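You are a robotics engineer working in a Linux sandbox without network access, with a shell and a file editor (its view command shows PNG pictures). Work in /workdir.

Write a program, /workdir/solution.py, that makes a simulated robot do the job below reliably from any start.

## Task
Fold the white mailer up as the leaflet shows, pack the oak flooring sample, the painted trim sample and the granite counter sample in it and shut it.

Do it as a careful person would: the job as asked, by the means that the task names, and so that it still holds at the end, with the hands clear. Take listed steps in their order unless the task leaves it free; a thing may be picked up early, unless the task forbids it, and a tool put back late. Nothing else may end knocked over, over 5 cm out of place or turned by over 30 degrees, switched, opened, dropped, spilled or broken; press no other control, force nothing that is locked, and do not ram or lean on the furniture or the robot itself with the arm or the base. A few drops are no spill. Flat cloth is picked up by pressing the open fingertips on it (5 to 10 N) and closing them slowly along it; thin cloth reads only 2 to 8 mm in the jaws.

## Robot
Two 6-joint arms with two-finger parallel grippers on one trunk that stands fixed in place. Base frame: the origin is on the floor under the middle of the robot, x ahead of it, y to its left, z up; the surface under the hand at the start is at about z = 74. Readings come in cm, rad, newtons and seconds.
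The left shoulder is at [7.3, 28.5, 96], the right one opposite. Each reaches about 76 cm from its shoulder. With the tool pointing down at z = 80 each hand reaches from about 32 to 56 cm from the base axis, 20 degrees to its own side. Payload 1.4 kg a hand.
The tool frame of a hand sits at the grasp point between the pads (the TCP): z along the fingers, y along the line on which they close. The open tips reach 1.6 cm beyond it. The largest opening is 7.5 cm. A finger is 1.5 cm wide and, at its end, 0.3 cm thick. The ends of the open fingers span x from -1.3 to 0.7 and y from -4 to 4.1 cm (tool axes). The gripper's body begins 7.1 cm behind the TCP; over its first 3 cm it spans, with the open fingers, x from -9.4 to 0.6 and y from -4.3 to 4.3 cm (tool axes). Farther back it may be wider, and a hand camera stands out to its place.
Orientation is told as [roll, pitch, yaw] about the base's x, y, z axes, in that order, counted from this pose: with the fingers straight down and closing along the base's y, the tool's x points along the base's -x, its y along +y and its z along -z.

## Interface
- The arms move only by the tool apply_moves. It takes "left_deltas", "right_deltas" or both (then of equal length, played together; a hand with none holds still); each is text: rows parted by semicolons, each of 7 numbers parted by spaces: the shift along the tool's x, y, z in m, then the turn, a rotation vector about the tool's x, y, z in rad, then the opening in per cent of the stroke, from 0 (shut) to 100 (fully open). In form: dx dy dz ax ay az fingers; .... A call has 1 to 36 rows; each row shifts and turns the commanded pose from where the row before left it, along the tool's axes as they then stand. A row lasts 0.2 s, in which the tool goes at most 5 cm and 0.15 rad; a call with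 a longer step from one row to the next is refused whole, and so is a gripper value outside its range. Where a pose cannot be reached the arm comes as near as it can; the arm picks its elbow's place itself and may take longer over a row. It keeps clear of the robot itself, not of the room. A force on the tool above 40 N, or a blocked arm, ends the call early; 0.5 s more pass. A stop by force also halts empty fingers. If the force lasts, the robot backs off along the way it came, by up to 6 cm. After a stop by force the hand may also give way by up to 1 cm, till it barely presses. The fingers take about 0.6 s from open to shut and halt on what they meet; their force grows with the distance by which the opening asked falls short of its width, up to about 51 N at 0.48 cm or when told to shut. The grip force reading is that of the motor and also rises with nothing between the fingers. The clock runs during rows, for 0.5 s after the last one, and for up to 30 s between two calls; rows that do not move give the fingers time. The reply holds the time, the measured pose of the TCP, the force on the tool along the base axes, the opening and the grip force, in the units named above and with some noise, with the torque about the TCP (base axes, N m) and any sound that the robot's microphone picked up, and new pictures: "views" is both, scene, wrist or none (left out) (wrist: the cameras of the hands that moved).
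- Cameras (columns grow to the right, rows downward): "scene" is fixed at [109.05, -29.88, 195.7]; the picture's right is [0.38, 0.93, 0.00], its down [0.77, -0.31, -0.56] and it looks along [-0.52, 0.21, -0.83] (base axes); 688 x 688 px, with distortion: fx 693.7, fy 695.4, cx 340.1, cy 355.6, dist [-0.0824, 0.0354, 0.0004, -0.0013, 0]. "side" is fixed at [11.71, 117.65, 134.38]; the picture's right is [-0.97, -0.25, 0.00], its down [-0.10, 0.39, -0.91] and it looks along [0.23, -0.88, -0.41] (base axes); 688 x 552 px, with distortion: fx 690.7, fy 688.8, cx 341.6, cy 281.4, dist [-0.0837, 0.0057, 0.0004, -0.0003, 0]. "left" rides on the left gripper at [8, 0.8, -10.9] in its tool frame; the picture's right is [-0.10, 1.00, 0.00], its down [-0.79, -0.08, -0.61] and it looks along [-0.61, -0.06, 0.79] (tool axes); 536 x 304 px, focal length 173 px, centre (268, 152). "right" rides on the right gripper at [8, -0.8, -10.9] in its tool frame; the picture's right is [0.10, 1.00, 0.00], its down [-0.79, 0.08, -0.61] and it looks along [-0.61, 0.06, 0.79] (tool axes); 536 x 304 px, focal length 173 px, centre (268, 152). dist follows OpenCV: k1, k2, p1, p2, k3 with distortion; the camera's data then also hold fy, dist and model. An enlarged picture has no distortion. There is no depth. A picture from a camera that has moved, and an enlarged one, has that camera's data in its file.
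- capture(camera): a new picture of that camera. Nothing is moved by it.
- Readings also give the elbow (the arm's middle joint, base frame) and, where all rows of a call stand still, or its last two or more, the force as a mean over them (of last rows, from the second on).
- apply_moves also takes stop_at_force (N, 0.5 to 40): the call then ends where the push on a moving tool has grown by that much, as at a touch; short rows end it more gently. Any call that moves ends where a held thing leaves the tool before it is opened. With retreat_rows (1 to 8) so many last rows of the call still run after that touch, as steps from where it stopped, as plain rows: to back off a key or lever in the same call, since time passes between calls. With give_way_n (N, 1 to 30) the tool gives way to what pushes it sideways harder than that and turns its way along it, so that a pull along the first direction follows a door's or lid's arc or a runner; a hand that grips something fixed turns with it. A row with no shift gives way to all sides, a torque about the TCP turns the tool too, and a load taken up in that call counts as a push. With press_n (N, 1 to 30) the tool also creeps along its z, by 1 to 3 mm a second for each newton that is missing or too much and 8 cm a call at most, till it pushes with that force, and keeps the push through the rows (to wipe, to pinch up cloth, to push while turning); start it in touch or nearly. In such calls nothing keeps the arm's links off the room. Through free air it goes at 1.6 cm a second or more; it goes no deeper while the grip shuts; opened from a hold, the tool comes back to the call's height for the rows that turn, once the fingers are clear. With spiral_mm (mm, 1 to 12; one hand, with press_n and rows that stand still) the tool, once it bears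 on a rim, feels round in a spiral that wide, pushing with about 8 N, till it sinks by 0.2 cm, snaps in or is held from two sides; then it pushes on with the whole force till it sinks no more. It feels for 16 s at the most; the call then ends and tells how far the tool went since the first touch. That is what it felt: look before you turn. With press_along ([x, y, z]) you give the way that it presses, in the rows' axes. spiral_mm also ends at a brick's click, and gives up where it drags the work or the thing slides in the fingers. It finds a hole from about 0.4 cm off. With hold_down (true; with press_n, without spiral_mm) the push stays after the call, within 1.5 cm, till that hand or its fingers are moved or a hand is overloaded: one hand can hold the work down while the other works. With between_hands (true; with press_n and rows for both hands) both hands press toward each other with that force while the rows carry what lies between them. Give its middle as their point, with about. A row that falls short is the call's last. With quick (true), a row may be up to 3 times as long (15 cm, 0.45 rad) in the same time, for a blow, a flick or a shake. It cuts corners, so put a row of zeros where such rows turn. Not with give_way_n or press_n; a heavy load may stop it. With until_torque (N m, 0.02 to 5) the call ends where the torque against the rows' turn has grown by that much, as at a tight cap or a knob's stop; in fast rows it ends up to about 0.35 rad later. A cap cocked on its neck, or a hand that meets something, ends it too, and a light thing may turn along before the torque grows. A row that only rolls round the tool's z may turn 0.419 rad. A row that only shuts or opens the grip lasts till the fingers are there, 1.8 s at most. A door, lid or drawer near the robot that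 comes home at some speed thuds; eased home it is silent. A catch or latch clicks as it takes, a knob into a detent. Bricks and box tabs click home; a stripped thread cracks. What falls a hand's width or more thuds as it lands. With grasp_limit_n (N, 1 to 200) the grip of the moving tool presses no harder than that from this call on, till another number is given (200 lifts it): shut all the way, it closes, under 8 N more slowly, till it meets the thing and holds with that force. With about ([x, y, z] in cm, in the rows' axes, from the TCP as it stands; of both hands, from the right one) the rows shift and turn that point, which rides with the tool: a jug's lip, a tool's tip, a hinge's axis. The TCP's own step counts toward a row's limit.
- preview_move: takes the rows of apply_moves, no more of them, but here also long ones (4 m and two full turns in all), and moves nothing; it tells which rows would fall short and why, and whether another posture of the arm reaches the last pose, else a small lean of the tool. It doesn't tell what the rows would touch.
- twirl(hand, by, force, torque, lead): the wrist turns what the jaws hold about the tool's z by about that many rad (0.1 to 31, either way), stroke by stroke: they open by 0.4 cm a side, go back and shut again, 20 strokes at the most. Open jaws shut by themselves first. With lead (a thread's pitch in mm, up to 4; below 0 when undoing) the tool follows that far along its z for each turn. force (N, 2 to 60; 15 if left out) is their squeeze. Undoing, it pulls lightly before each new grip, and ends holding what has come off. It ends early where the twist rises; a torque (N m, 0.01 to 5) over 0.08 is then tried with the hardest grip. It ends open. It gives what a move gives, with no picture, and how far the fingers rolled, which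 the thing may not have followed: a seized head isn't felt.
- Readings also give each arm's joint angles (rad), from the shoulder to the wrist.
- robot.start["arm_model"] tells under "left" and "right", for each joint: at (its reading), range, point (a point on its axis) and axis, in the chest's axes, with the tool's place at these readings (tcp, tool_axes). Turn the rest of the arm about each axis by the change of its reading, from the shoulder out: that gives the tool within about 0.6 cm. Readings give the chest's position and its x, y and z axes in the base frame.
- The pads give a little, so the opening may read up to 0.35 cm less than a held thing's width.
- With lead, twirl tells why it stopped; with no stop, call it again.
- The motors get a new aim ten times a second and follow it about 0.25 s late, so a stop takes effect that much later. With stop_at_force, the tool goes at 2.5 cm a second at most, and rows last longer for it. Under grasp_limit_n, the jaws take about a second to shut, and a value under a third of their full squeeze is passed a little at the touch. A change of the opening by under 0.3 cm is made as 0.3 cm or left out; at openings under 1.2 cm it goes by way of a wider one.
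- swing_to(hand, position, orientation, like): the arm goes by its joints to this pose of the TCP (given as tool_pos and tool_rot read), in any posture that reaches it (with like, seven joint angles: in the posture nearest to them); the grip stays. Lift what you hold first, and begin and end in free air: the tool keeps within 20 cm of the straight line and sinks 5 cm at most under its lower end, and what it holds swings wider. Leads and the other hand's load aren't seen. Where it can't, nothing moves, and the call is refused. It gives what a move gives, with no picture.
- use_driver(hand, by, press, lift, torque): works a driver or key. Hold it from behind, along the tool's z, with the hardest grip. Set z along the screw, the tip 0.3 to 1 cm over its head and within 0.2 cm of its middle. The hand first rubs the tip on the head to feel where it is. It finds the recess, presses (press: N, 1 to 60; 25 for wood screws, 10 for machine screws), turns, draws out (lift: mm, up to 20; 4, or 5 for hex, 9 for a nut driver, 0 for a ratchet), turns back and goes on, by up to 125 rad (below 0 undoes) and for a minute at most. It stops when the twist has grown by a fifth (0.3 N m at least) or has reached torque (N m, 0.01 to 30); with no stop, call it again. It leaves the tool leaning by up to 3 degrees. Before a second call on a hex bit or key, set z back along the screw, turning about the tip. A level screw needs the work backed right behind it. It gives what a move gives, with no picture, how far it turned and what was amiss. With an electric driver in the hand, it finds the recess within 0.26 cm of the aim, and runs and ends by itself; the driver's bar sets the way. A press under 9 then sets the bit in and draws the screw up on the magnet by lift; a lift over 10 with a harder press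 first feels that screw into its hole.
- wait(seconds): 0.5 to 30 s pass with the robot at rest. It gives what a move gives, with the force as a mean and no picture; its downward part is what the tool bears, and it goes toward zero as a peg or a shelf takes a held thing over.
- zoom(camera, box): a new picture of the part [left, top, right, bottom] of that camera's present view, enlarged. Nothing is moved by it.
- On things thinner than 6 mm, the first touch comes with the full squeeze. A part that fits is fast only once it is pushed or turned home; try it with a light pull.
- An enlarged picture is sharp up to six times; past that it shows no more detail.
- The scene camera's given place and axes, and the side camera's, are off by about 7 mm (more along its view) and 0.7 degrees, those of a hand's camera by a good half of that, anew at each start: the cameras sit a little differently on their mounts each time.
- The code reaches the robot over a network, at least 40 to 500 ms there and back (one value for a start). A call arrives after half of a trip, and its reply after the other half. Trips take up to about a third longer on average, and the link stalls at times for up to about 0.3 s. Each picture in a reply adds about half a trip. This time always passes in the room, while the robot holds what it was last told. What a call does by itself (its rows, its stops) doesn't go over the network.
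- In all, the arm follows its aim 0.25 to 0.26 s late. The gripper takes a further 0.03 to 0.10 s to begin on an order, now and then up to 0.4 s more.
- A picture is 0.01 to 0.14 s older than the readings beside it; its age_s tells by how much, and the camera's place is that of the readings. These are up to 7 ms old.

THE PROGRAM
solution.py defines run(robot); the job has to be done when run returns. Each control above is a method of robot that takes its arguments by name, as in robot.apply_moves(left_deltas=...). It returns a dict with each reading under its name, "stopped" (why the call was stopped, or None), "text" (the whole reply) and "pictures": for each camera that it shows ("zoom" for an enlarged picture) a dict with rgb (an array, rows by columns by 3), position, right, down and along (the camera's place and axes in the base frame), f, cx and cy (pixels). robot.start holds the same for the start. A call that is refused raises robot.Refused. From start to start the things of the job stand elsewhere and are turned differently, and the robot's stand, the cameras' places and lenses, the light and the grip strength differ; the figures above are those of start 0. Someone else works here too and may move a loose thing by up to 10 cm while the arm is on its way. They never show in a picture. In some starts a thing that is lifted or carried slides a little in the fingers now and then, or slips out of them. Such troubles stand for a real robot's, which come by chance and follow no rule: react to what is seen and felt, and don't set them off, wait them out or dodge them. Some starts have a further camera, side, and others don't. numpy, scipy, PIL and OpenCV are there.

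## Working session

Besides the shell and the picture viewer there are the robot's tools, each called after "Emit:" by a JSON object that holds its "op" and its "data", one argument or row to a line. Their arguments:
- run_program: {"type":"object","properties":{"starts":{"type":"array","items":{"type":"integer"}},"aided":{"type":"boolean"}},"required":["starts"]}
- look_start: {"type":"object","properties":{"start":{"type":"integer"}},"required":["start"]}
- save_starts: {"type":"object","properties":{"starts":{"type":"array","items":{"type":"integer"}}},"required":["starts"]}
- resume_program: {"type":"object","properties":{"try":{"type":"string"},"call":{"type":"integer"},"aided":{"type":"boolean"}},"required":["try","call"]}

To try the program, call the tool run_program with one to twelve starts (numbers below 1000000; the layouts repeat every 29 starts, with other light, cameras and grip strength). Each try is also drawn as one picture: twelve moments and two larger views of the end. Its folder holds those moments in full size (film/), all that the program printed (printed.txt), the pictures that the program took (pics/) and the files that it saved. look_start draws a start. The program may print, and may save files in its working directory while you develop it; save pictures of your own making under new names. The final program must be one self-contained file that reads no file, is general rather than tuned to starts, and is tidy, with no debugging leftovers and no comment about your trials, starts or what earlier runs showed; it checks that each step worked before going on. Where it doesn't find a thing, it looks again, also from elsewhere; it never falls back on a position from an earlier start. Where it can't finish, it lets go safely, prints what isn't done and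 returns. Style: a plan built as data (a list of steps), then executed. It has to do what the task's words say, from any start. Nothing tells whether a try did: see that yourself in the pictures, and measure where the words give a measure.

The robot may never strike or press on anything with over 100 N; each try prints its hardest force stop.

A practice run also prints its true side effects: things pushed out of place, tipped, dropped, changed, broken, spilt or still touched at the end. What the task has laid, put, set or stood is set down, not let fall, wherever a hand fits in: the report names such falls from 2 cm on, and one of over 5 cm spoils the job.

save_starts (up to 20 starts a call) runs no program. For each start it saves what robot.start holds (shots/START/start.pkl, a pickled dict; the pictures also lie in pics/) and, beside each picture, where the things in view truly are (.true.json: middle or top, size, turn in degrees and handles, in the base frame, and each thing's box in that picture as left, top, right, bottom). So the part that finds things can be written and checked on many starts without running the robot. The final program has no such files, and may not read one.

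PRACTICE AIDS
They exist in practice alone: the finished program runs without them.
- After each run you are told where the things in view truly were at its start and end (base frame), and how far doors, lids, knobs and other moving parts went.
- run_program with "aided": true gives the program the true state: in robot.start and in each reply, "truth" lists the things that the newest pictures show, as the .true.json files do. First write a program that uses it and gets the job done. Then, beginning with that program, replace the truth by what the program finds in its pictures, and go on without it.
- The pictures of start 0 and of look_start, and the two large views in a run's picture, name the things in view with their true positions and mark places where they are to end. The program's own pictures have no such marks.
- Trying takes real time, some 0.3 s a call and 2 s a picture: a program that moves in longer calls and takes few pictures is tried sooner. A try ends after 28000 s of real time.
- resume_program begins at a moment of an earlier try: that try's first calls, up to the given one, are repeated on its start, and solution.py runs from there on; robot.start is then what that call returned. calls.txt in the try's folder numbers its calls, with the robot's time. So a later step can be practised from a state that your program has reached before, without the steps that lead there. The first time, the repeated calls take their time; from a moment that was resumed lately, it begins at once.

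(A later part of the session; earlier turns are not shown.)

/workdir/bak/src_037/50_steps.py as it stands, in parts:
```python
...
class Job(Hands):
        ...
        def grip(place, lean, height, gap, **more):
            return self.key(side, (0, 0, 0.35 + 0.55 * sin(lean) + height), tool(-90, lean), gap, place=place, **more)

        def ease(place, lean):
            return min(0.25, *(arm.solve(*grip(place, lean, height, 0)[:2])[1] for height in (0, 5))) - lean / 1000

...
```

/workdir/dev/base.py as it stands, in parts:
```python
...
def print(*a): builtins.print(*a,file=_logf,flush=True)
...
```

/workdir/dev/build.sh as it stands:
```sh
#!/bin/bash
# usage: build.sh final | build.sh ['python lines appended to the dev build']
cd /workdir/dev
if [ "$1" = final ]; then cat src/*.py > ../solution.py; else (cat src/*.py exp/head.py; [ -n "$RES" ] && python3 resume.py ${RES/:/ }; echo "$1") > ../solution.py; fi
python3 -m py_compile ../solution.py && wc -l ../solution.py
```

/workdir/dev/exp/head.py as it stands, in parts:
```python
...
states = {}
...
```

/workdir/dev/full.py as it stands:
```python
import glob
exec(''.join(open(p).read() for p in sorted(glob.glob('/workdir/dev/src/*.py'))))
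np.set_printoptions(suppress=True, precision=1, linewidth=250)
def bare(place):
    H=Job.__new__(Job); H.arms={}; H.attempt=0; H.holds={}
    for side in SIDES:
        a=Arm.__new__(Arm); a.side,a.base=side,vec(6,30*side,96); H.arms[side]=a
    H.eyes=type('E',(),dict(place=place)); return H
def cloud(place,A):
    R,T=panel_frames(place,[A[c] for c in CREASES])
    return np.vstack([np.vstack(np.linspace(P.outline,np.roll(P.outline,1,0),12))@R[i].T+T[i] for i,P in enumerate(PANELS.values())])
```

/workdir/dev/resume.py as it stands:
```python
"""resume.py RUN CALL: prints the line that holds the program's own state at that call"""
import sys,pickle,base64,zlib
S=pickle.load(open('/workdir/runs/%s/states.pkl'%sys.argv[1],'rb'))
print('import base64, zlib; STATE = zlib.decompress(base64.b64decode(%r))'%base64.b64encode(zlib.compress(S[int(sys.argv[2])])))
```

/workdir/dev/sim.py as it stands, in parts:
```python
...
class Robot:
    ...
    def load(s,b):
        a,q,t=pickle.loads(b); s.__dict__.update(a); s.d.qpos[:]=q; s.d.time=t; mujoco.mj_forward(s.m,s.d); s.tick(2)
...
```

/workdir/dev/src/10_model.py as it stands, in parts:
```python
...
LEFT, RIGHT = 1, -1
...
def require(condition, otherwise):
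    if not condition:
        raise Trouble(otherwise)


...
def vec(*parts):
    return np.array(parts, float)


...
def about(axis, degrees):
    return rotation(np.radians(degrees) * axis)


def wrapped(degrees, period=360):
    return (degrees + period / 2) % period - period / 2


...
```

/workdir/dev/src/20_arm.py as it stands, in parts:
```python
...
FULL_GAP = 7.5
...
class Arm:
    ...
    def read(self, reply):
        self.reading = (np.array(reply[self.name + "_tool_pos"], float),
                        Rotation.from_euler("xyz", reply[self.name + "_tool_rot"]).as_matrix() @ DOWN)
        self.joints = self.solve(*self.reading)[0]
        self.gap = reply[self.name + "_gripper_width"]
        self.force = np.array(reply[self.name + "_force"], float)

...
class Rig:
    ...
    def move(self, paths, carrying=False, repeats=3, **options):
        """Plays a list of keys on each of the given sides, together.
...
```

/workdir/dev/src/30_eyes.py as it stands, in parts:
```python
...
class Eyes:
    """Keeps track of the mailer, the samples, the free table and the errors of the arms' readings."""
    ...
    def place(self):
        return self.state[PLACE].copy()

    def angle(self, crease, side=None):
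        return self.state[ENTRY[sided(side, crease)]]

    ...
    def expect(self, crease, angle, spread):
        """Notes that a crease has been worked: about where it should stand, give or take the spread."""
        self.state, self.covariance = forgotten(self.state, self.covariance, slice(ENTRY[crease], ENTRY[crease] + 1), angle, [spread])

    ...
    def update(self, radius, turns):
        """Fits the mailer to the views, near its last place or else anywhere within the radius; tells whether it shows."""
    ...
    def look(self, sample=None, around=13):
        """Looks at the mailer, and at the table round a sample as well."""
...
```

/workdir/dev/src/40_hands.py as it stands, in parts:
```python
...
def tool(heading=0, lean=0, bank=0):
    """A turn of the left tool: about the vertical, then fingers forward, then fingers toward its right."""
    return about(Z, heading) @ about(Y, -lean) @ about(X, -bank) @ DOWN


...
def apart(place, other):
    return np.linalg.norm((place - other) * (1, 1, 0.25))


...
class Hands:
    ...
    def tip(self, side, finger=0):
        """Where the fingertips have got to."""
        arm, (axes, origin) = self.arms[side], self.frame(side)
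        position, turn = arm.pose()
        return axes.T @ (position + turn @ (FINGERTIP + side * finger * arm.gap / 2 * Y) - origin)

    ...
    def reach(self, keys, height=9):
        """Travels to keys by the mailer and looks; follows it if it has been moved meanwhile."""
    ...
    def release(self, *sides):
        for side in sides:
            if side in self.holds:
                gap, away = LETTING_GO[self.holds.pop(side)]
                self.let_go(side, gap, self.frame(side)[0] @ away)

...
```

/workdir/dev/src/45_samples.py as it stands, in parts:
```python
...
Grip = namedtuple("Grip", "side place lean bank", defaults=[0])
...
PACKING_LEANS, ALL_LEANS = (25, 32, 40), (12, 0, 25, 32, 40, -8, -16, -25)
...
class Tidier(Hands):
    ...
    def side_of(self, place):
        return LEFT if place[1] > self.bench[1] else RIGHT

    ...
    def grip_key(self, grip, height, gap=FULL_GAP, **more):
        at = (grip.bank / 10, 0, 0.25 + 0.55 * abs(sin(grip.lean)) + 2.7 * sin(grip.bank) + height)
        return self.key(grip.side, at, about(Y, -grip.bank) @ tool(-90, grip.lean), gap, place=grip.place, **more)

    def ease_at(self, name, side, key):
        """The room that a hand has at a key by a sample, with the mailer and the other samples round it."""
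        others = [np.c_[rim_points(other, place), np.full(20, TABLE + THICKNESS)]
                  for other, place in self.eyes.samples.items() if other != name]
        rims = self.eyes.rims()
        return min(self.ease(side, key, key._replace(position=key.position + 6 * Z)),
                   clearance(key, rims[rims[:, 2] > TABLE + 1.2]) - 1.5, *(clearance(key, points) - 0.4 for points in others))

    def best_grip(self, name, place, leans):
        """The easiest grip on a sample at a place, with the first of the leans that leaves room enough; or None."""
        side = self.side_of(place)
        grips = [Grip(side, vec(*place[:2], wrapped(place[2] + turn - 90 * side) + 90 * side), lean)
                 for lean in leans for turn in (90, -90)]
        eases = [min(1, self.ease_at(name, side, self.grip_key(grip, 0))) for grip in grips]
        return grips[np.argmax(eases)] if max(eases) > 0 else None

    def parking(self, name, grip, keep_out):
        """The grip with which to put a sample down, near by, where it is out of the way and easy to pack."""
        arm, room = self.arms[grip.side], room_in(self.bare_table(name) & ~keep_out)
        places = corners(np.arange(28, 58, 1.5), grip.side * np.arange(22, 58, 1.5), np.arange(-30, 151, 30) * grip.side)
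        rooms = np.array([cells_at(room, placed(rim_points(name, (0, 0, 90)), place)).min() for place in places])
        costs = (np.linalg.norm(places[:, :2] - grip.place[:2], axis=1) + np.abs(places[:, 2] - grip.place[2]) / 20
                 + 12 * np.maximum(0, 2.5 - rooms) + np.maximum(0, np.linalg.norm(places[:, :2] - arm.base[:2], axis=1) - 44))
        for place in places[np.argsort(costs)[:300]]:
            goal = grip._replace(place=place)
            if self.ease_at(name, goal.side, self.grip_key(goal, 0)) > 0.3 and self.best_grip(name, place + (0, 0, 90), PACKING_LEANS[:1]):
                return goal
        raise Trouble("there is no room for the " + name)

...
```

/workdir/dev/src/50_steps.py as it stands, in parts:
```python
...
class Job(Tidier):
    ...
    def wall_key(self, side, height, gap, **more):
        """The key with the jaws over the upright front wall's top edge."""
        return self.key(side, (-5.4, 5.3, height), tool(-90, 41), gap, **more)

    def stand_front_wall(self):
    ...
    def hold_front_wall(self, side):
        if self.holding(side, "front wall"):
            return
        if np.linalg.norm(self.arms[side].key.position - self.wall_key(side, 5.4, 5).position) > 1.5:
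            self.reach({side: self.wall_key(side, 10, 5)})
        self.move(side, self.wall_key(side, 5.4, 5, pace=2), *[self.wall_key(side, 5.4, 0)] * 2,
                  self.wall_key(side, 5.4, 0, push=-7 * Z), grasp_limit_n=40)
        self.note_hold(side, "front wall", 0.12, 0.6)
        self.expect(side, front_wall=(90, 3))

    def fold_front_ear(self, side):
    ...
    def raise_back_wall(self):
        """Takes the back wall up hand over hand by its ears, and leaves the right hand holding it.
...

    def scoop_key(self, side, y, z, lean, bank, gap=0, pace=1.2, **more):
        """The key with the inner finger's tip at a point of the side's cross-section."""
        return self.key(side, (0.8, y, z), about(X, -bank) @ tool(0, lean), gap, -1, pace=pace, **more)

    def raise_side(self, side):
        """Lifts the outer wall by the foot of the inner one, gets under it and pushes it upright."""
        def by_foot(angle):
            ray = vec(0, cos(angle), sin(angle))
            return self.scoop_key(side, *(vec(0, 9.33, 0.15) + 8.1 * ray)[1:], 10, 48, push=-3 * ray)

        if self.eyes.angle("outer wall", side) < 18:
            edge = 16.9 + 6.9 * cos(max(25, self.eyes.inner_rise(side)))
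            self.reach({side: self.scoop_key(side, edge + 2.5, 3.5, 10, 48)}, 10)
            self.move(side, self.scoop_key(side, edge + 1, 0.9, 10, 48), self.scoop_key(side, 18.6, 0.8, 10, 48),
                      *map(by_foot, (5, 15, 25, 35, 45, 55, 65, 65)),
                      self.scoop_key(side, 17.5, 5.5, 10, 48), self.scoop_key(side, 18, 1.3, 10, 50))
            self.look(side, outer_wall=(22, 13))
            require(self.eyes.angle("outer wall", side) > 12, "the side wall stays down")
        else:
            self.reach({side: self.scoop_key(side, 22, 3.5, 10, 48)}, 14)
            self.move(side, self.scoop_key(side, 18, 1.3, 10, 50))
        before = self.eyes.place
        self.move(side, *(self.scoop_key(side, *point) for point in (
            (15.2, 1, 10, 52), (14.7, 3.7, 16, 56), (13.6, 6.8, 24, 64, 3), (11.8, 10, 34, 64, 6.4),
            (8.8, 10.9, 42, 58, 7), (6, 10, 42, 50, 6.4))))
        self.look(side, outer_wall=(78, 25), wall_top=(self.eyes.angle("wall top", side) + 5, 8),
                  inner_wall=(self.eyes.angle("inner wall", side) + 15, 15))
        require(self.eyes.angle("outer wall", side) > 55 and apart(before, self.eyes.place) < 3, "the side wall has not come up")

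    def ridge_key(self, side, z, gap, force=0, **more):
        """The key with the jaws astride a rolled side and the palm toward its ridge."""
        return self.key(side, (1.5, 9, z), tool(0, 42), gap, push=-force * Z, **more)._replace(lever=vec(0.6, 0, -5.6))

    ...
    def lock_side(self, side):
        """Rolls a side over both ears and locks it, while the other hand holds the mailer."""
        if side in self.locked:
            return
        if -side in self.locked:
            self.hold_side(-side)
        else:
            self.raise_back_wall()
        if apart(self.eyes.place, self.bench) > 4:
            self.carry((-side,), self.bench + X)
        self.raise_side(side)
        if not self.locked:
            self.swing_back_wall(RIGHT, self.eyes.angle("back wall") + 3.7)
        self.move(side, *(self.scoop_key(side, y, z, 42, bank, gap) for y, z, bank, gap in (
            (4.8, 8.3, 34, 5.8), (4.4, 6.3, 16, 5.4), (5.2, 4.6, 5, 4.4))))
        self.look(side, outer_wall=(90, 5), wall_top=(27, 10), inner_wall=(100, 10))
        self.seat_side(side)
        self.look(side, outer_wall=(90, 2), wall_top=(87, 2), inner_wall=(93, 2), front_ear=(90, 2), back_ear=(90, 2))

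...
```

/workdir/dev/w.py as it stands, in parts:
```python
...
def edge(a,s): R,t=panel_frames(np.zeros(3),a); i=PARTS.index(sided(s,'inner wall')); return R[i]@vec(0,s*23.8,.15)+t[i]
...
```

```bash
cd /workdir/dev; cat > pk.py <<'EOF'
from full import *
import pickle
S=pickle.loads(pickle.load(open('/workdir/runs/057_start153/states.pkl','rb'))[283])
J=bare(None); E=Eyes.__new__(Eyes); E.__dict__.update(S['eyes']); J.eyes=E; J.__dict__.update(S['job'])
n='oak flooring sample'
def eases(place):
    side=J.side_of(place)
    return [max(J.ease_at(n,side,J.grip_key(Grip(side, vec(*place[:2], wrapped(place[2] + turn - 90 * side) + 90 * side), lean),0)) for turn in (90,-90)) for lean in PACKING_LEANS]
np.set_printoptions(precision=2)
for p in [(28,37,150),(27.7,36.8,150),(28,37,147),(28,37,153),(29.5,37,150),(31,37,150),(28,37,120),(28,37,180),(28,37,90),(26.4,42.6,142),(28,40,150),(31,40,150)]:
    print(p, vec(*eases(vec(*p))))
EOF
python3 pk.py
```

```text
(28, 37, 150) [ 0.1   0.1  -1.25]
(27.7, 36.8, 150) [-0.22 -0.22 -1.59]
(28, 37, 147) [ 0.81  0.67 -0.58]
(28, 37, 153) [-0.63 -0.63 -1.9 ]
(29.5, 37, 150) [ 0.87  0.85 -0.25]
(31, 37, 150) [1.82 1.66 0.87]
(28, 37, 120) [4.03 3.61 2.25]
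(28, 37, 180) [-3.89 -4.2  -4.3 ]
(28, 37, 90) [4.05 4.03 3.41]
(26.4, 42.6, 142) [3.09 2.57 2.1 ]
(28, 40, 150) [2.7  1.76 1.3 ]
(31, 40, 150) [4.2  3.97 2.93]
```

```bash
cd /workdir/dev; python3 - <<'EOF'
import re
p='src/45_samples.py'; s=open(p).read()
old='''            goal = grip._replace(place=place)
            if self.ease_at(name, goal.side, self.grip_key(goal, 0)) > 0.3 and self.best_grip(name, place + (0, 0, 90), PACKING_LEANS[:1]):
                return goal
'''
new='''            goal, later = grip._replace(place=place), self.best_grip(name, place + (0, 0, 90), PACKING_LEANS[:1])
            if (later and self.ease_at(name, goal.side, self.grip_key(goal, 0)) > 0.3
                    and self.ease(later.side, self.grip_key(later, 0), self.grip_key(later, 6)) > 1.2):
                return goal
'''
assert old in s; s=s.replace(old,new); open(p,'w').write(s)
p='src/50_steps.py'; s=open(p).read()
old='''        """The key with the jaws over the upright front wall's top edge."""
        return self.key(side, (-5.4, 5.3, height), tool(-90, 41), gap, **more)
'''
new='''        """The key with the jaws over the front wall's top edge, which leans out a little to let the inner walls pass."""
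        return self.key(side, (-5.5, 5.3, height), about(Y, -1) @ tool(-90, 41), gap, **more)
'''
assert old in s; s=s.replace(old,new)
s=s.replace('''        self.expect(side, front_wall=(90, 3))
''','''        self.expect(side, front_wall=(89, 3))
''')
old='''            self.reach({side: self.scoop_key(side, 22, 3.5, 10, 48)}, 14)
'''
new='''            self.reach({side: self.scoop_key(side, 22, 3.5, 10, 48)}, 18)
'''
assert old in s; s=s.replace(old,new)
old='''    def scoop_key(self'''
new='''    def ease_front_wall_out(self):
        """Draws a front wall that leans in back with a fingertip; an inner wall would land on its edge."""
        def key(x, z, pace=1.5):
            return self.key(LEFT, (x, 2.5, z), tool(0, 10), pace=pace)

        self.reach({LEFT: key(-3.7, 10)}, 18)
        self.move(LEFT, key(-3.7, 6), *[key(-4.7, 6, 0.4)] * 3, key(-3.7, 6), key(-3.7, 10))
        self.look(front_wall=(88, 3))

    def scoop_key(self'''
s=s.replace(old,new,1)
old='''            self.raise_back_wall()
        if apart(self.eyes.place, self.bench) > 4:
'''
new='''            self.raise_back_wall()
            if self.eyes.angle("front wall") > 92.5 - 2 * self.attempt:
                self.ease_front_wall_out()
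        if apart(self.eyes.place, self.bench) > 4:
'''
assert old in s; s=s.replace(old,new)
old='''        self.look(side, outer_wall=(90, 5), wall_top=(27, 10), inner_wall=(100, 10))
'''
new='''        self.expect(side, outer_wall=(70, 20), wall_top=(45, 15), inner_wall=(25, 20))
        require(self.tip(side, -1)[2] < 6.8, "the inner wall does not go down between the walls")
        self.look(side, outer_wall=(90, 5), wall_top=(27, 10), inner_wall=(100, 10))
'''
assert old in s; s=s.replace(old,new)
open(p,'w').write(s)
EOF
grep -n "def expect" -A12 src/30_eyes.py; sed -n 1,140p src/30_eyes.py | grep -n "def " 
```

```text
199:    def expect(self, crease, angle, spread):
200-        """Notes that a crease has been worked: about where it should stand, give or take the spread."""
201-        self.state, self.covariance = forgotten(self.state, self.covariance, slice(ENTRY[crease], ENTRY[crease] + 1), angle, [spread])
202-
203:    def expect_at(self, place):
204-        """Notes where the mailer should have got to; the further it has gone, the less sure that is."""
205-        self.covariance[PLACE, PLACE] += np.diag(((place - self.place) / 4) ** 2)
206-        self.state[PLACE] = place
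207-
208-    def update(self, radius, turns):
209-        """Fits the mailer to the views, near its last place or else anywhere within the radius; tells whether it shows."""
210-        def best(*fits):
211-            return max(fits, key=lambda fit: fit.merit)
212-
213-        def at(place):
214-            return np.r_[place, self.state[PLACE.stop:]]
215-
11:def likeness(colours, kind):
16:def sample_outline(name):
20:def footprint(outlines, margin=0.0, origin=GRID[0, 0, :2], shape=GRID.shape[:2]):
28:def matches(evidence, outlines):
36:def best_place(scores, turns, near, radius):
46:def shadow(state, camera):
53:def camera_axes(picture):
57:def mount_error(picture, position, axes, gap):
75:def forgotten(state, covariance, part, mean, spreads):
94:    def __init__(self, rig):
106:    def place(self):
109:    def angle(self, crease, side=None):
112:    def rolled(self, side):
115:    def point(self, part, x, y):
120:    def inner_rise(self, side):
125:    def rims(self):
130:    def hand_view(self, side, picture):
137:    def scene_view(self, middle, radius):
```

```bash
cd /workdir/dev; RES=057_start145:166 ./build.sh "TRIES=4"
```

```text
1991 ../solution.py
```

Emit:
{"op": "resume_program", "data": {
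  "try": "057_start145",
  "call": 166,
  "aided": true
}}

```text
start 145: the program ran to its end; ended at 272 s after 27 calls; force stops 0; side effects: sample box right back ear is still touched; picture: runs/058_start145/film.png
truly, at the start (base frame, cm): white mailer middle [31.9, -15.1, 74.1], turned -69.0 degrees; oak flooring sample middle [43.6, 31.4, 74.8], turned 80.0 degrees; white mailer inside top [32.3, -15.0, 74.3], turned -69.0 degrees; painted trim sample middle [50.5, -41.7, 74.8], turned 10.0 degrees; granite counter sample middle [28.6, -39.9, 74.8], turned 11.0 degrees; white mailer left wall top middle [25.8, 0.5, 74.1], turned to 0.0 degrees (shut 90.0, open 0.0); white mailer left outer wall middle [27.2, -3.1, 74.1], turned to -0.0 degrees (shut 90.0, open 0.0); white mailer left inner wall middle [24.4, 4.1, 74.1], turned to 0.0 degrees (shut 90.0, open 0.0); white mailer left back ear middle [36.0, -1.3, 74.1], turned to 0.0 degrees (shut 90.0, open 0.0); white mailer left front ear middle [19.6, -7.7, 74.1], turned to -0.0 degrees (shut 90.0, open 0.0); white mailer right front ear middle [27.8, -28.9, 74.1], turned to -0.0 degrees (shut 90.0, open 0.0); white mailer right outer wall middle [36.6, -27.1, 74.1], turned to -0.0 degrees (shut 90.0, open 0.0); white mailer right wall top middle [38.0, -30.7, 74.1], turned to 0.0 degrees (shut 90.0, open 0.0); white mailer right inner wall middle [39.4, -34.3, 74.1], turned to 0.0 degrees (shut 90.0, open 0.0); white mailer left lid wing middle [44.5, 1.4, 74.1], turned to 0.0 degrees (shut 90.0, open 0.0); white mailer back wall middle [40.3, -11.9, 74.1], turned to -0.0 degrees (shut 90.0, open 0.0)
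truly, at the end (base frame, cm): white mailer middle [38.3, -3.8, 74.1], turned -91.0 degrees; oak flooring sample middle [43.6, 31.4, 74.8], turned 80.0 degrees; white mailer inside top [38.7, -3.8, 74.3], turned -91.0 degrees; painted trim sample middle [50.5, -41.7, 74.8], turned 10.0 degrees; granite counter sample middle [28.8, -44.6, 74.8], turned 0.0 degrees; white mailer right back ear middle [41.3, -12.9, 77.7], turned to 90.2 degrees (shut 90.0, open 0.0); white mailer right front ear middle [35.3, -13.0, 77.4], turned to 83.4 degrees (shut 90.0, open 0.0); white mailer right outer wall middle [38.1, -16.7, 74.1], turned to -0.0 degrees (shut 90.0, open 0.0); white mailer right lid wing middle [44.2, -14.8, 86.4], turned to 0.0 degrees (shut 90.0, open 0.0); white mailer front wall middle [33.1, -3.7, 77.7], turned to 92.5 degrees (shut 90.0, open 0.0); white mailer lid middle [44.4, -4.0, 86.5], turned to 0.1 degrees (shut 90.0, open 0.0); white mailer right wall top middle [38.0, -20.6, 74.2], turned to 11.1 degrees (shut 90.0, open 0.0); white mailer back wall middle [43.9, -4.0, 77.7], turned to 86.9 degrees (shut 90.0, open 0.0); white mailer right inner wall middle [37.9, -23.4, 76.8], turned to 34.5 degrees (shut 90.0, open 0.0); white mailer left front ear middle [35.7, 5.2, 77.4], turned to 89.9 degrees (shut 90.0, open 0.0); white mailer left back ear middle [41.7, 5.0, 77.7], turned to 92.4 degrees (shut 90.0, open 0.0)
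truly, parts that move: white mailer left wall top turns from 90 (shut) to 0 (open) degrees: 0 at the start, 0 to 29.3 on the way, 29.2 at the end; white mailer left outer wall turns from 90 (shut) to 0 (open) degrees: -0 at the start, -0 to 1 on the way, 0 at the end; white mailer left inner wall turns from 90 (shut) to 0 (open) degrees: 0 at the start, 0 to 6.8 on the way, 6.8 at the end; white mailer left back ear turns from 90 (shut) to 0 (open) degrees: 0 at the start, 0 to 94.7 on the way, 92.4 at the end; white mailer left front ear turns from 90 (shut) to 0 (open) degrees: -0 at the start, -74.3 to 90.1 on the way, 89.9 at the end; white mailer right front ear turns from 90 (shut) to 0 (open) degrees: -0 at the start, -74.3 to 87.1 on the way, 83.4 at the end; white mailer right outer wall turns from 90 (shut) to 0 (open) degrees: -0 at the start, -3.6 to 0.1 on the way, -0 at the end; white mailer right wall top turns from 90 (shut) to 0 (open) degrees: 0 at the start, 0 to 12.4 on the way, 11.1 at the end
```

```bash
cd /workdir; cat runs/058_start145/log.txt | cut -c1-300
```

```text
== roll the left side over and lock it call 0 t247
     call 1 the right forearm leant on something, up to 8 N
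  L0 c4 t252 reach<ease_front_wall_out q0.84 [39.6 -4.3 -2.1] d [ 1.3 -0.5 -1.1]
     call 5 left hand out of reach, approached as far as the arm can: row 3 (row 3: the arm would meet the other arm; short by 0.4 cm and 0.0 rad)|the left forearm leant on something, up to 12 N
  TROUBLE the left hand fell short @ lock_side>ease_front_wall_out>move>move call 5 | l tip [-2.3  1.8  7.9] gap 0.00 F [-3.3  4.3  2.9] | r tip [3.3 9.1 4.4] gap 0.24 F [-0.1 -0.6  9.7]
     call 6 every row is in reach
     call 7 the left forearm leant on something, up to 5 N
  L1 c10 t256 back_off q0.83 [39.5 -4.2 -2.1] d [ 1.2 -0.4 -1.1]
== roll the left side over and lock it attempt 1 call 10 t256
  L2 c14 t259 reach<ease_front_wall_out q0.83 [39.6 -4.3 -2.1] d [ 1.3 -0.5 -1.1]
     call 15 left hand out of reach, approached as far as the arm can: row 4 (row 4: the arm would meet the other arm; short by 0.3 cm and 0.0 rad)|the left forearm leant on something, up to 9 N
  TROUBLE the left hand fell short @ lock_side>ease_front_wall_out>move>move call 15 | l tip [-2.4  1.7  7.8] gap 0.00 F [ 1.8 -0.2  2.9] | r tip [3.3 9.1 4.4] gap 0.24 F [-0.8 -1.6 10.2]
     call 16 every row is in reach
     call 17 the left forearm leant on something, up to 5 N
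  L3 c20 t264 back_off q0.82 [39.6 -4.2 -2.1] d [ 1.3 -0.4 -1.1]
== roll the left side over and lock it attempt 2 call 20 t264
  L4 c24 t267 reach<ease_front_wall_out q0.83 [39.6 -4.2 -2.1] d [ 1.3 -0.4 -1.1]
     call 25 left hand out of reach, approached as far as the arm can: row 4 (row 4: the arm would meet the other arm; short by 0.5 cm and 0.0 rad)|the left forearm leant on something, up to 10 N
  TROUBLE the left hand fell short @ lock_side>ease_front_wall_out>move>move call 25 | l tip [-2.5  1.7  7.6] gap 0.00 F [1.2 0.1 1.5] | r tip [3.3 9.1 4.4] gap 0.24 F [-0.9 -0.6  9.6]
     call 26 every row is in reach
     call 27 left hand out of reach, approached as far as the arm can: row 5 (row 5: the arm would meet the other arm; short by 3.1 cm and 0.0 rad)|the left forearm leant on something, up to 7 N
GAVE UP
END t272 calls 27
```

```bash
cd /workdir/dev; python3 - <<'EOF'
p='src/50_steps.py'; s=open(p).read()
a=s.index('    def ease_front_wall_out(self):'); b=s.index('    def scoop_key(self')
s=s[:a]+'''    def right_front_wall(self):
        """Sets a front wall that leans in upright again; an inner wall would land on its edge."""
        if self.eyes.angle("outer wall", LEFT) > 18:
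            self.reach({LEFT: self.ridge_key(LEFT, 16, FULL_GAP)}, 18)
            self.move(LEFT, *(self.key(LEFT, (1.5, y, z), tool(0, 42), FULL_GAP, pace=2)
                              for y, z in ((9, 10), (16, 9), (22, 6), (28, 4), (28, 11))))
            self.look(LEFT, outer_wall=(10, 15))
        self.hold_front_wall(LEFT)
        self.release(LEFT)

'''+s[b:]
s=s.replace('''            if self.eyes.angle("front wall") > 92.5 - 2 * self.attempt:
                self.ease_front_wall_out()
''','''            if self.eyes.angle("front wall") > 92 - 1.5 * self.attempt:
                self.true_front_wall()
''').replace('def right_front_wall','def true_front_wall')
open(p,'w').write(s)
EOF
RES=057_start145:166 ./build.sh "TRIES=4
_tf=Job.true_front_wall
Job.true_front_wall=lambda self: self.attempt and _tf(self)
STOP='pack the oak'"
```

```text
1995 ../solution.py
```

Emit:
{"op": "resume_program", "data": {
  "try": "057_start145",
  "call": 166,
  "aided": true
}}

```text
start 145: the program ran to its end; ended at 372 s after 99 calls; force stops 0; side effects: none; picture: runs/059_start145/film.png
truly, at the start (base frame, cm): white mailer middle [31.9, -15.1, 74.1], turned -69.0 degrees; oak flooring sample middle [43.6, 31.4, 74.8], turned 80.0 degrees; white mailer inside top [32.3, -15.0, 74.3], turned -69.0 degrees; painted trim sample middle [50.5, -41.7, 74.8], turned 10.0 degrees; granite counter sample middle [28.6, -39.9, 74.8], turned 11.0 degrees; white mailer left wall top middle [25.8, 0.5, 74.1], turned to 0.0 degrees (shut 90.0, open 0.0); white mailer left outer wall middle [27.2, -3.1, 74.1], turned to -0.0 degrees (shut 90.0, open 0.0); white mailer left inner wall middle [24.4, 4.1, 74.1], turned to 0.0 degrees (shut 90.0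, open 0.0); white mailer left back ear middle [36.0, -1.3, 74.1], turned to 0.0 degrees (shut 90.0, open 0.0); white mailer left front ear middle [19.6, -7.7, 74.1], turned to -0.0 degrees (shut 90.0, open 0.0); white mailer right front ear middle [27.8, -28.9, 74.1], turned to -0.0 degrees (shut 90.0, open 0.0); white mailer right outer wall middle [36.6, -27.1, 74.1], turned to -0.0 degrees (shut 90.0, open 0.0); white mailer right wall top middle [38.0, -30.7, 74.1], turned to 0.0 degrees (shut 90.0, open 0.0); white mailer right inner wall middle [39.4, -34.3, 74.1], turned to 0.0 degrees (shut 90.0, open 0.0); white mailer left lid wing middle [44.5, 1.4, 74.1], turned to 0.0 degrees (shut 90.0, open 0.0); white mailer back wall middle [40.3, -11.9, 74.1], turned to -0.0 degrees (shut 90.0, open 0.0)
truly, at the end (base frame, cm): white mailer middle [37.0, -3.7, 74.1], turned -90.0 degrees; oak flooring sample middle [43.6, 31.4, 74.8], turned 80.0 degrees; painted trim sample middle [50.5, -41.7, 74.8], turned 10.0 degrees; granite counter sample middle [28.8, -44.6, 74.8], turned 0.0 degrees; white mailer left wall top middle [36.9, 5.4, 81.3], turned to 89.2 degrees (shut 90.0, open 0.0); white mailer right wall top middle [37.0, -12.7, 81.3], turned to 89.4 degrees (shut 90.0, open 0.0); white mailer left lid wing middle [42.7, 7.2, 86.4], turned to -1.4 degrees (shut 90.0, open 0.0); white mailer right lid wing middle [42.7, -14.5, 86.4], turned to -1.1 degrees (shut 90.0, open 0.0); white mailer left inner wall middle [36.9, 5.0, 77.8], turned to 90.2 degrees (shut 90.0, open 0.0); white mailer left outer wall middle [36.9, 5.7, 77.7], turned to 89.6 degrees (shut 90.0, open 0.0); white mailer right inner wall middle [37.0, -12.3, 77.8], turned to 90.0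 degrees (shut 90.0, open 0.0); white mailer right outer wall middle [37.0, -13.0, 77.7], turned to 89.6 degrees (shut 90.0, open 0.0); white mailer left front ear middle [33.9, 5.3, 77.6], turned to 89.5 degrees (shut 90.0, open 0.0); white mailer right front ear middle [33.9, -12.7, 77.6], turned to 89.5 degrees (shut 90.0, open 0.0); white mailer left back ear middle [40.0, 5.4, 77.6], turned to 89.5 degrees (shut 90.0, open 0.0); white mailer right back ear middle [40.0, -12.7, 77.6], turned to 89.5 degrees (shut 90.0, open 0.0)
truly, parts that move: white mailer left wall top turns from 90 (shut) to 0 (open) degrees: 0 at the start, 0 to 90.2 on the way, 89.2 at the end; white mailer left outer wall turns from 90 (shut) to 0 (open) degrees: -0 at the start, -0 to 90.3 on the way, 89.6 at the end; white mailer left inner wall turns from 90 (shut) to 0 (open) degrees: 0 at the start, 0 to 111 on the way, 90.2 at the end; white mailer left back ear turns from 90 (shut) to 0 (open) degrees: 0 at the start, 0 to 92.4 on the way, 89.5 at the end; white mailer left front ear turns from 90 (shut) to 0 (open) degrees: -0 at the start, -0 to 90 on the way, 89.5 at the end; white mailer right front ear turns from 90 (shut) to 0 (open) degrees: -0 at the start, -0 to 90 on the way, 89.5 at the end; white mailer right outer wall turns from 90 (shut) to 0 (open) degrees: -0 at the start, -0.1 to 90.4 on the way, 89.6 at the end; white mailer right wall top turns from 90 (shut) to 0 (open) degrees: 0 at the start, 0 to 90.6 on the way, 89.4 at the end
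```

```bash
cd /workdir; cat runs/059_start145/log.txt | cut -c1-300
```

```text
== roll the left side over and lock it call 0 t247
  L0 c4 t250 reach<raise_side q0.81 [39.5 -4.2 -1.9] d [ 1.2 -0.4 -0.9]
  L1 c8 t258 raise_side<lock_side q0.83 [39.4 -4.3 -1.3] d [ 1.2 -0.4 -1.3] low=24(24) liw=0(8)
  L2 c12 t262 raise_side<lock_side q0.80 [39.5 -4.3 -1.1] d [ 1.3 -0.4 -1.1] low=91(90) lwt=42(43) liw=13(12) rfe=94(83)
  L3 c16 t265 swing_back_wall<lock_side q0.84 [39.4 -4.3 -0.9] d [ 1.2 -0.4 -0.9]
  TROUBLE the inner wall does not go down between the walls @ lock_side call 17 | l tip [3.7 7.5 7.7] gap 4.52 F [-5.8  8.4 11.1] | r tip [3.1 9.3 4.2] gap 0.24 F [ 0.8 -3.   6.2]
     call 18 every row is in reach
  L4 c22 t270 back_off q0.84 [39.6 -4.5 -1.6] d [ 1.3 -0.4 -0.6] low=51 lwt=34
== roll the left side over and lock it attempt 1 call 22 t270
  L5 c26 t273 reach<true_front_wall q0.84 [39.6 -4.5 -1.6] d [ 1.3 -0.4 -0.6] liw=7(10)
  L6 c30 t279 true_front_wall<<lambda> q0.85 [39.7 -4.4 -1.8] d [ 1.4 -0.4 -0.8] low=16
  L7 c34 t284 reach<hold_front_wall q0.85 [39.6 -4.4 -1.6] d [ 1.3 -0.4 -0.6]
  L8 c40 t296 reach<raise_side q0.84 [39.6 -4.4 -1.5] d [ 1.4 -0.4 -0.5]
  L9 c44 t304 raise_side<lock_side q0.86 [39.6 -4.3 -1.6] d [ 1.4 -0.4 -0.6] fw=88 low=29(29)
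  L10 c48 t308 raise_side<lock_side q0.82 [39.6 -4.3 -1.3] d [ 1.4 -0.4 -0.3] lfe=84(90) low=88(87) lwt=43(47) liw=17(13)
  L11 c52 t311 swing_back_wall<lock_side q0.82 [39.5 -4.3 -1.5] d [ 1.3 -0.4 -0.5]
  L12 c56 t314 lock_side q0.85 [39.4 -4.3 -2.1] d [ 1.3 -0.3 -0.1] lwt=27(71) liw=100(52)
     call 58 every row is in reach
     call 60 heard: click, click
  L13 c64 t326 lock_side q0.85 [39.5 -4.3 -2.4] d [ 1.4 -0.3 -0.4] lfe=90(90) lwt=87(90) liw=93(91)
== roll the right side over and lock it call 64 t326
  L14 c69 t334 reach<raise_side q0.76 [39.3 -4.4 -2.6] d [ 1.2 -0.4 -0.6]
  L15 c73 t342 raise_side<lock_side q0.83 [39.4 -4.4 -2.4] d [ 1.3 -0.4 -0.4] row=25(26)
  L16 c77 t347 raise_side<lock_side q0.84 [39.3 -4.4 -2.7] d [ 1.1 -0.4 -0.7] row=84(83) rwt=30(21) riw=42(52)
  L17 c81 t350 lock_side q0.84 [39.3 -4.3 -2.7] d [ 1.1 -0.3 -0.7] riw=100(99)
     call 83 every row is in reach
     call 86 heard: click, click
  L18 c90 t363 lock_side q0.88 [39.3 -4.3 -2.6] d [ 1.1 -0.3 -0.6] row=91(90) rwt=87(90) riw=93(90)
== stand the box free call 90 t363
  L19 c94 t366 carry<place_box q0.86 [38.1 -4.  -0.8] d [ 1.1 -0.4 -0.8]
  L20 c99 t371 place_box q0.89 [38.  -4.1 -0.7] d [ 1.  -0.4 -0.7]
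STOP
END t371 calls 99
```

```bash
cd /workdir/dev; ./build.sh "TRIES=5"; mkdir -p ../bak/src_060; cp src/* ../bak/src_060/
```

```text
1991 ../solution.py
```

Emit:
{"op": "run_program", "data": {
  "starts": [156,157,158,159,160,161,162,163,165,166,167,168],
  "aided": true
}}

```text
start 156: the program ran to its end; ended at 504 s after 370 calls; force stops 0; side effects: none; picture: runs/060_start156/film.png
truly, at the start (base frame, cm): white mailer middle [42.4, -3.4, 74.1], turned -101.0 degrees; oak flooring sample middle [57.6, 37.0, 74.8], turned -24.0 degrees; white mailer inside top [42.8, -3.5, 74.3], turned -101.0 degrees; painted trim sample middle [72.6, -24.2, 74.8], turned 117.0 degrees; granite counter sample middle [46.4, -35.6, 74.8], turned -72.0 degrees; white mailer left front ear middle [36.0, 9.4, 74.1], turned to -0.0 degrees (shut 90.0, open 0.0); white mailer right inner wall middle [38.4, -23.7, 74.1], turned to 0.0 degrees (shut 90.0, open 0.0); white mailer right wall top middle [39.1, -19.9, 74.1], turned to 0.0 degrees (shut 90.0, open 0.0); white mailer right outer wall middle [39.9, -16.1, 74.1], turned to -0.0 degrees (shut 90.0, open 0.0); white mailer right front ear middle [31.5, -12.9, 74.1], turned to -0.0 degrees (shut 90.0, open 0.0); white mailer front wall middle [33.6, -1.7, 74.1], turned to -0.0 degrees (shut 90.0, open 0.0); white mailer left outer wall middle [44.9, 9.2, 74.1], turned to -0.0 degrees (shut 90.0, open 0.0); white mailer left wall top middle [45.6, 13.0, 74.1], turned to 0.0 degrees (shut 90.0, open 0.0); white mailer left inner wall middle [46.4, 16.8, 74.1], turned to 0.0 degrees (shut 90.0, open 0.0); white mailer right back ear middle [48.8, -16.3, 74.1], turned to 0.0 degrees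 (shut 90.0, open 0.0); white mailer left back ear middle [53.2, 6.0, 74.1], turned to 0.0 degrees (shut 90.0, open 0.0)
truly, at the end (base frame, cm): white mailer middle [39.0, 1.1, 74.1], turned -93.0 degrees; oak flooring sample middle [39.9, 1.3, 75.1], turned -91.0 degrees; white mailer inside top [39.4, 1.1, 74.3], turned -93.0 degrees; painted trim sample middle [39.9, 1.2, 76.7], turned -94.0 degrees; granite counter sample middle [40.0, 1.5, 78.3], turned 90.0 degrees; white mailer right wall top middle [38.6, -7.9, 81.3], turned to 89.3 degrees (shut 90.0, open 0.0); white mailer left wall top middle [39.4, 10.1, 81.3], turned to 89.0 degrees (shut 90.0, open 0.0); white mailer left front ear middle [36.4, 10.3, 77.6], turned to 89.5 degrees (shut 90.0, open 0.0); white mailer right front ear middle [35.6, -7.7, 77.6], turned to 89.5 degrees (shut 90.0, open 0.0); white mailer right outer wall middle [38.6, -8.2, 77.7], turned to 89.6 degrees (shut 90.0, open 0.0); white mailer left outer wall middle [39.4, 10.5, 77.7], turned to 89.6 degrees (shut 90.0, open 0.0); white mailer right inner wall middle [38.6, -7.5, 77.8], turned to 90.2 degrees (shut 90.0, open 0.0); white mailer right lid wing middle [38.8, -7.0, 78.4], turned to 92.8 degrees (shut 90.0, open 0.0); white mailer left inner wall middle [39.4, 9.7, 77.8], turned to 90.5 degrees (shut 90.0, open 0.0); white mailer right back ear middle [41.5, -8.0, 77.5], turned to 89.5 degrees (shut 90.0, open 0.0); white mailer left lid wing middle [39.6, 9.1, 78.4], turned to 94.0 degrees (shut 90.0, open 0.0)
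truly, parts that move: white mailer left front ear turns from 90 (shut) to 0 (open) degrees: -0 at the start, -73.8 to 90 on the way, 89.5 at the end; white mailer right inner wall turns from 90 (shut) to 0 (open) degrees: 0 at the start, 0 to 131.5 on the way, 90.2 at the end; white mailer right wall top turns from 90 (shut) to 0 (open) degrees: 0 at the start, 0 to 90.6 on the way, 89.3 at the end; white mailer right outer wall turns from 90 (shut) to 0 (open) degrees: -0 at the start, -4 to 90.4 on the way, 89.6 at the end; white mailer right front ear turns from 90 (shut) to 0 (open) degrees: -0 at the start, -73.8 to 90 on the way, 89.5 at the end; white mailer front wall turns from 90 (shut) to 0 (open) degrees: -0 at the start, -0 to 160 on the way, 89.3 at the end; white mailer left outer wall turns from 90 (shut) to 0 (open) degrees: -0 at the start, -0 to 90.4 on the way, 89.6 at the end; white mailer left wall top turns from 90 (shut) to 0 (open) degrees: 0 at the start, 0 to 90 on the way, 89 at the end
The mailer is folded, packed and shut.

start 157: the program ran to its end; ended at 563 s after 382 calls; force stops 0; side effects: none; picture: runs/060_start157/film.png
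truly, at the start (base frame, cm): white mailer middle [43.0, -4.9, 74.1], turned -72.0 degrees; oak flooring sample middle [50.7, 34.4, 74.8], turned -176.0 degrees; white mailer inside top [43.4, -4.8, 74.3], turned -72.0 degrees; painted trim sample middle [67.7, -20.8, 74.8], turned 141.0 degrees; granite counter sample middle [55.3, -44.1, 74.8], turned -49.0 degrees; white mailer left front ear middle [31.2, 3.3, 74.1], turned to -0.0 degrees (shut 90.0, open 0.0); white mailer left outer wall middle [39.1, 7.4, 74.1], turned to -0.0 degrees (shut 90.0, open 0.0); white mailer left wall top middle [37.9, 11.1, 74.1], turned to 0.0 degrees (shut 90.0, open 0.0); white mailer left inner wall middle [36.8, 14.7, 74.1], turned to 0.0 degrees (shut 90.0, open 0.0); white mailer front wall middle [34.5, -7.6, 74.1], turned to 0.0 degrees (shut 90.0, open 0.0); white mailer right front ear middle [38.1, -18.4, 74.1], turned to -0.0 degrees (shut 90.0, open 0.0); white mailer left back ear middle [48.0, 8.6, 74.1], turned to 0.0 degrees (shut 90.0, open 0.0); white mailer back wall middle [51.6, -2.2, 74.1], turned to -0.0 degrees (shut 90.0, open 0.0); white mailer right outer wall middle [47.0, -17.2, 74.1], turned to -0.0 degrees (shut 90.0, open 0.0); white mailer right wall top middle [48.1, -20.9, 74.1], turned to 0.0 degrees (shut 90.0, open 0.0); white mailer right inner wall middle [49.3, -24.5, 74.1], turned to 0.0 degrees (shut 90.0, open 0.0)
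truly, at the end (base frame, cm): white mailer middle [37.9, -0.1, 74.1], turned -99.0 degrees; oak flooring sample middle [39.0, -0.3, 75.1], turned 84.0 degrees; white mailer inside top [38.3, -0.1, 74.3], turned -99.0 degrees; painted trim sample middle [38.6, 0.1, 76.7], turned -97.0 degrees; granite counter sample middle [38.8, -0.3, 78.3], turned 84.0 degrees; white mailer right wall top middle [36.6, -9.0, 81.3], turned to 89.7 degrees (shut 90.0, open 0.0); white mailer right outer wall middle [36.5, -9.3, 77.7], turned to 89.6 degrees (shut 90.0, open 0.0); white mailer right front ear middle [33.6, -8.5, 77.6], turned to 89.5 degrees (shut 90.0, open 0.0); white mailer left front ear middle [36.3, 9.3, 77.6], turned to 89.5 degrees (shut 90.0, open 0.0); white mailer left wall top middle [39.3, 8.9, 81.3], turned to 90.3 degrees (shut 90.0, open 0.0); white mailer right inner wall middle [36.6, -8.6, 77.8], turned to 89.7 degrees (shut 90.0, open 0.0); white mailer right lid wing middle [36.9, -8.1, 78.4], turned to 92.9 degrees (shut 90.0, open 0.0); white mailer right back ear middle [39.5, -9.4, 77.5], turned to 89.5 degrees (shut 90.0, open 0.0); white mailer left outer wall middle [39.3, 9.2, 77.7], turned to 89.6 degrees (shut 90.0, open 0.0); white mailer left inner wall middle [39.2, 8.5, 77.8], turned to 89.1 degrees (shut 90.0, open 0.0); white mailer left lid wing middle [39.3, 7.8, 78.4], turned to 94.2 degrees (shut 90.0, open 0.0)
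truly, parts that move: white mailer left front ear turns from 90 (shut) to 0 (open) degrees: -0 at the start, -72.2 to 90 on the way, 89.5 at the end; white mailer left outer wall turns from 90 (shut) to 0 (open) degrees: -0 at the start, -0 to 90.3 on the way, 89.6 at the end; white mailer left wall top turns from 90 (shut) to 0 (open) degrees: 0 at the start, 0 to 99.3 on the way, 90.3 at the end; white mailer left inner wall turns from 90 (shut) to 0 (open) degrees: 0 at the start, 0 to 109.1 on the way, 89.1 at the end; white mailer front wall turns from 90 (shut) to 0 (open) degrees: 0 at the start, 0 to 159.5 on the way, 89.3 at the end; white mailer right front ear turns from 90 (shut) to 0 (open) degrees: -0 at the start, -72.2 to 90 on the way, 89.5 at the end; white mailer left back ear turns from 90 (shut) to 0 (open) degrees: 0 at the start, 0 to 90.9 on the way, 89.5 at the end; white mailer back wall turns from 90 (shut) to 0 (open) degrees: -0 at the start, -0.3 to 91.1 on the way, 91 at the end
The mailer is folded, packed and shut.

start 158: the program ran to its end; ended at 535 s after 372 calls; force stops 0; side effects: none; picture: runs/060_start158/film.png
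truly, at the start (base frame, cm): white mailer middle [39.1, -1.0, 74.1], turned -127.0 degrees; oak flooring sample middle [34.0, 29.0, 74.8], turned 166.0 degrees; white mailer inside top [39.4, -1.3, 74.3], turned -127.0 degrees; painted trim sample middle [47.8, -38.5, 74.8], turned 176.0 degrees; granite counter sample middle [30.4, -37.1, 74.8], turned 25.0 degrees; white mailer front wall middle [32.0, 4.4, 74.1], turned to 0.0 degrees (shut 90.0, open 0.0); white mailer left front ear middle [39.0, 13.4, 74.1], turned to -0.0 degrees (shut 90.0, open 0.0); white mailer right lid wing middle [46.6, -20.4, 74.1], turned to 0.0 degrees (shut 90.0, open 0.0); white mailer right back ear middle [39.2, -15.4, 74.1], turned to 0.0 degrees (shut 90.0, open 0.0); white mailer left outer wall middle [46.9, 9.2, 74.1], turned to -0.0 degrees (shut 90.0, open 0.0); white mailer right front ear middle [25.2, -4.7, 74.1], turned to -0.0 degrees (shut 90.0, open 0.0); white mailer right inner wall middle [26.6, -17.4, 74.1], turned to 0.0 degrees (shut 90.0, open 0.0); white mailer right wall top middle [28.9, -14.3, 74.1], turned to 0.0 degrees (shut 90.0, open 0.0); white mailer left wall top middle [49.3, 12.3, 74.1], turned to 0.0 degrees (shut 90.0, open 0.0); white mailer right outer wall middle [31.2, -11.3, 74.1], turned to -0.0 degrees (shut 90.0, open 0.0); white mailer back wall middle [46.2, -6.5, 74.1], turned to -0.0 degrees (shut 90.0, open 0.0)
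truly, at the end (base frame, cm): white mailer middle [37.6, 0.8, 74.1], turned -96.0 degrees; oak flooring sample middle [38.4, 2.0, 75.1], turned 82.0 degrees; white mailer inside top [38.0, 0.7, 74.3], turned -96.0 degrees; painted trim sample middle [37.9, 0.7, 76.7], turned -97.0 degrees; granite counter sample middle [38.3, 0.7, 78.3], turned 87.0 degrees; white mailer right wall top middle [36.7, -8.2, 81.3], turned to 89.0 degrees (shut 90.0, open 0.0); white mailer left wall top middle [38.5, 9.8, 81.3], turned to 89.2 degrees (shut 90.0, open 0.0); white mailer left front ear middle [35.5, 10.1, 77.6], turned to 89.5 degrees (shut 90.0, open 0.0); white mailer right front ear middle [33.7, -7.9, 77.6], turned to 89.5 degrees (shut 90.0, open 0.0); white mailer right outer wall middle [36.7, -8.5, 77.7], turned to 89.6 degrees (shut 90.0, open 0.0); white mailer left outer wall middle [38.6, 10.1, 77.7], turned to 89.6 degrees (shut 90.0, open 0.0); white mailer right inner wall middle [36.8, -7.8, 77.8], turned to 90.5 degrees (shut 90.0, open 0.0); white mailer right lid wing middle [37.0, -7.2, 78.4], turned to 94.7 degrees (shut 90.0, open 0.0); white mailer left inner wall middle [38.5, 9.4, 77.8], turned to 90.3 degrees (shut 90.0, open 0.0); white mailer right back ear middle [39.6, -8.5, 77.5], turned to 89.5 degrees (shut 90.0, open 0.0); white mailer left lid wing middle [38.6, 8.7, 78.4], turned to 95.9 degrees (shut 90.0, open 0.0)
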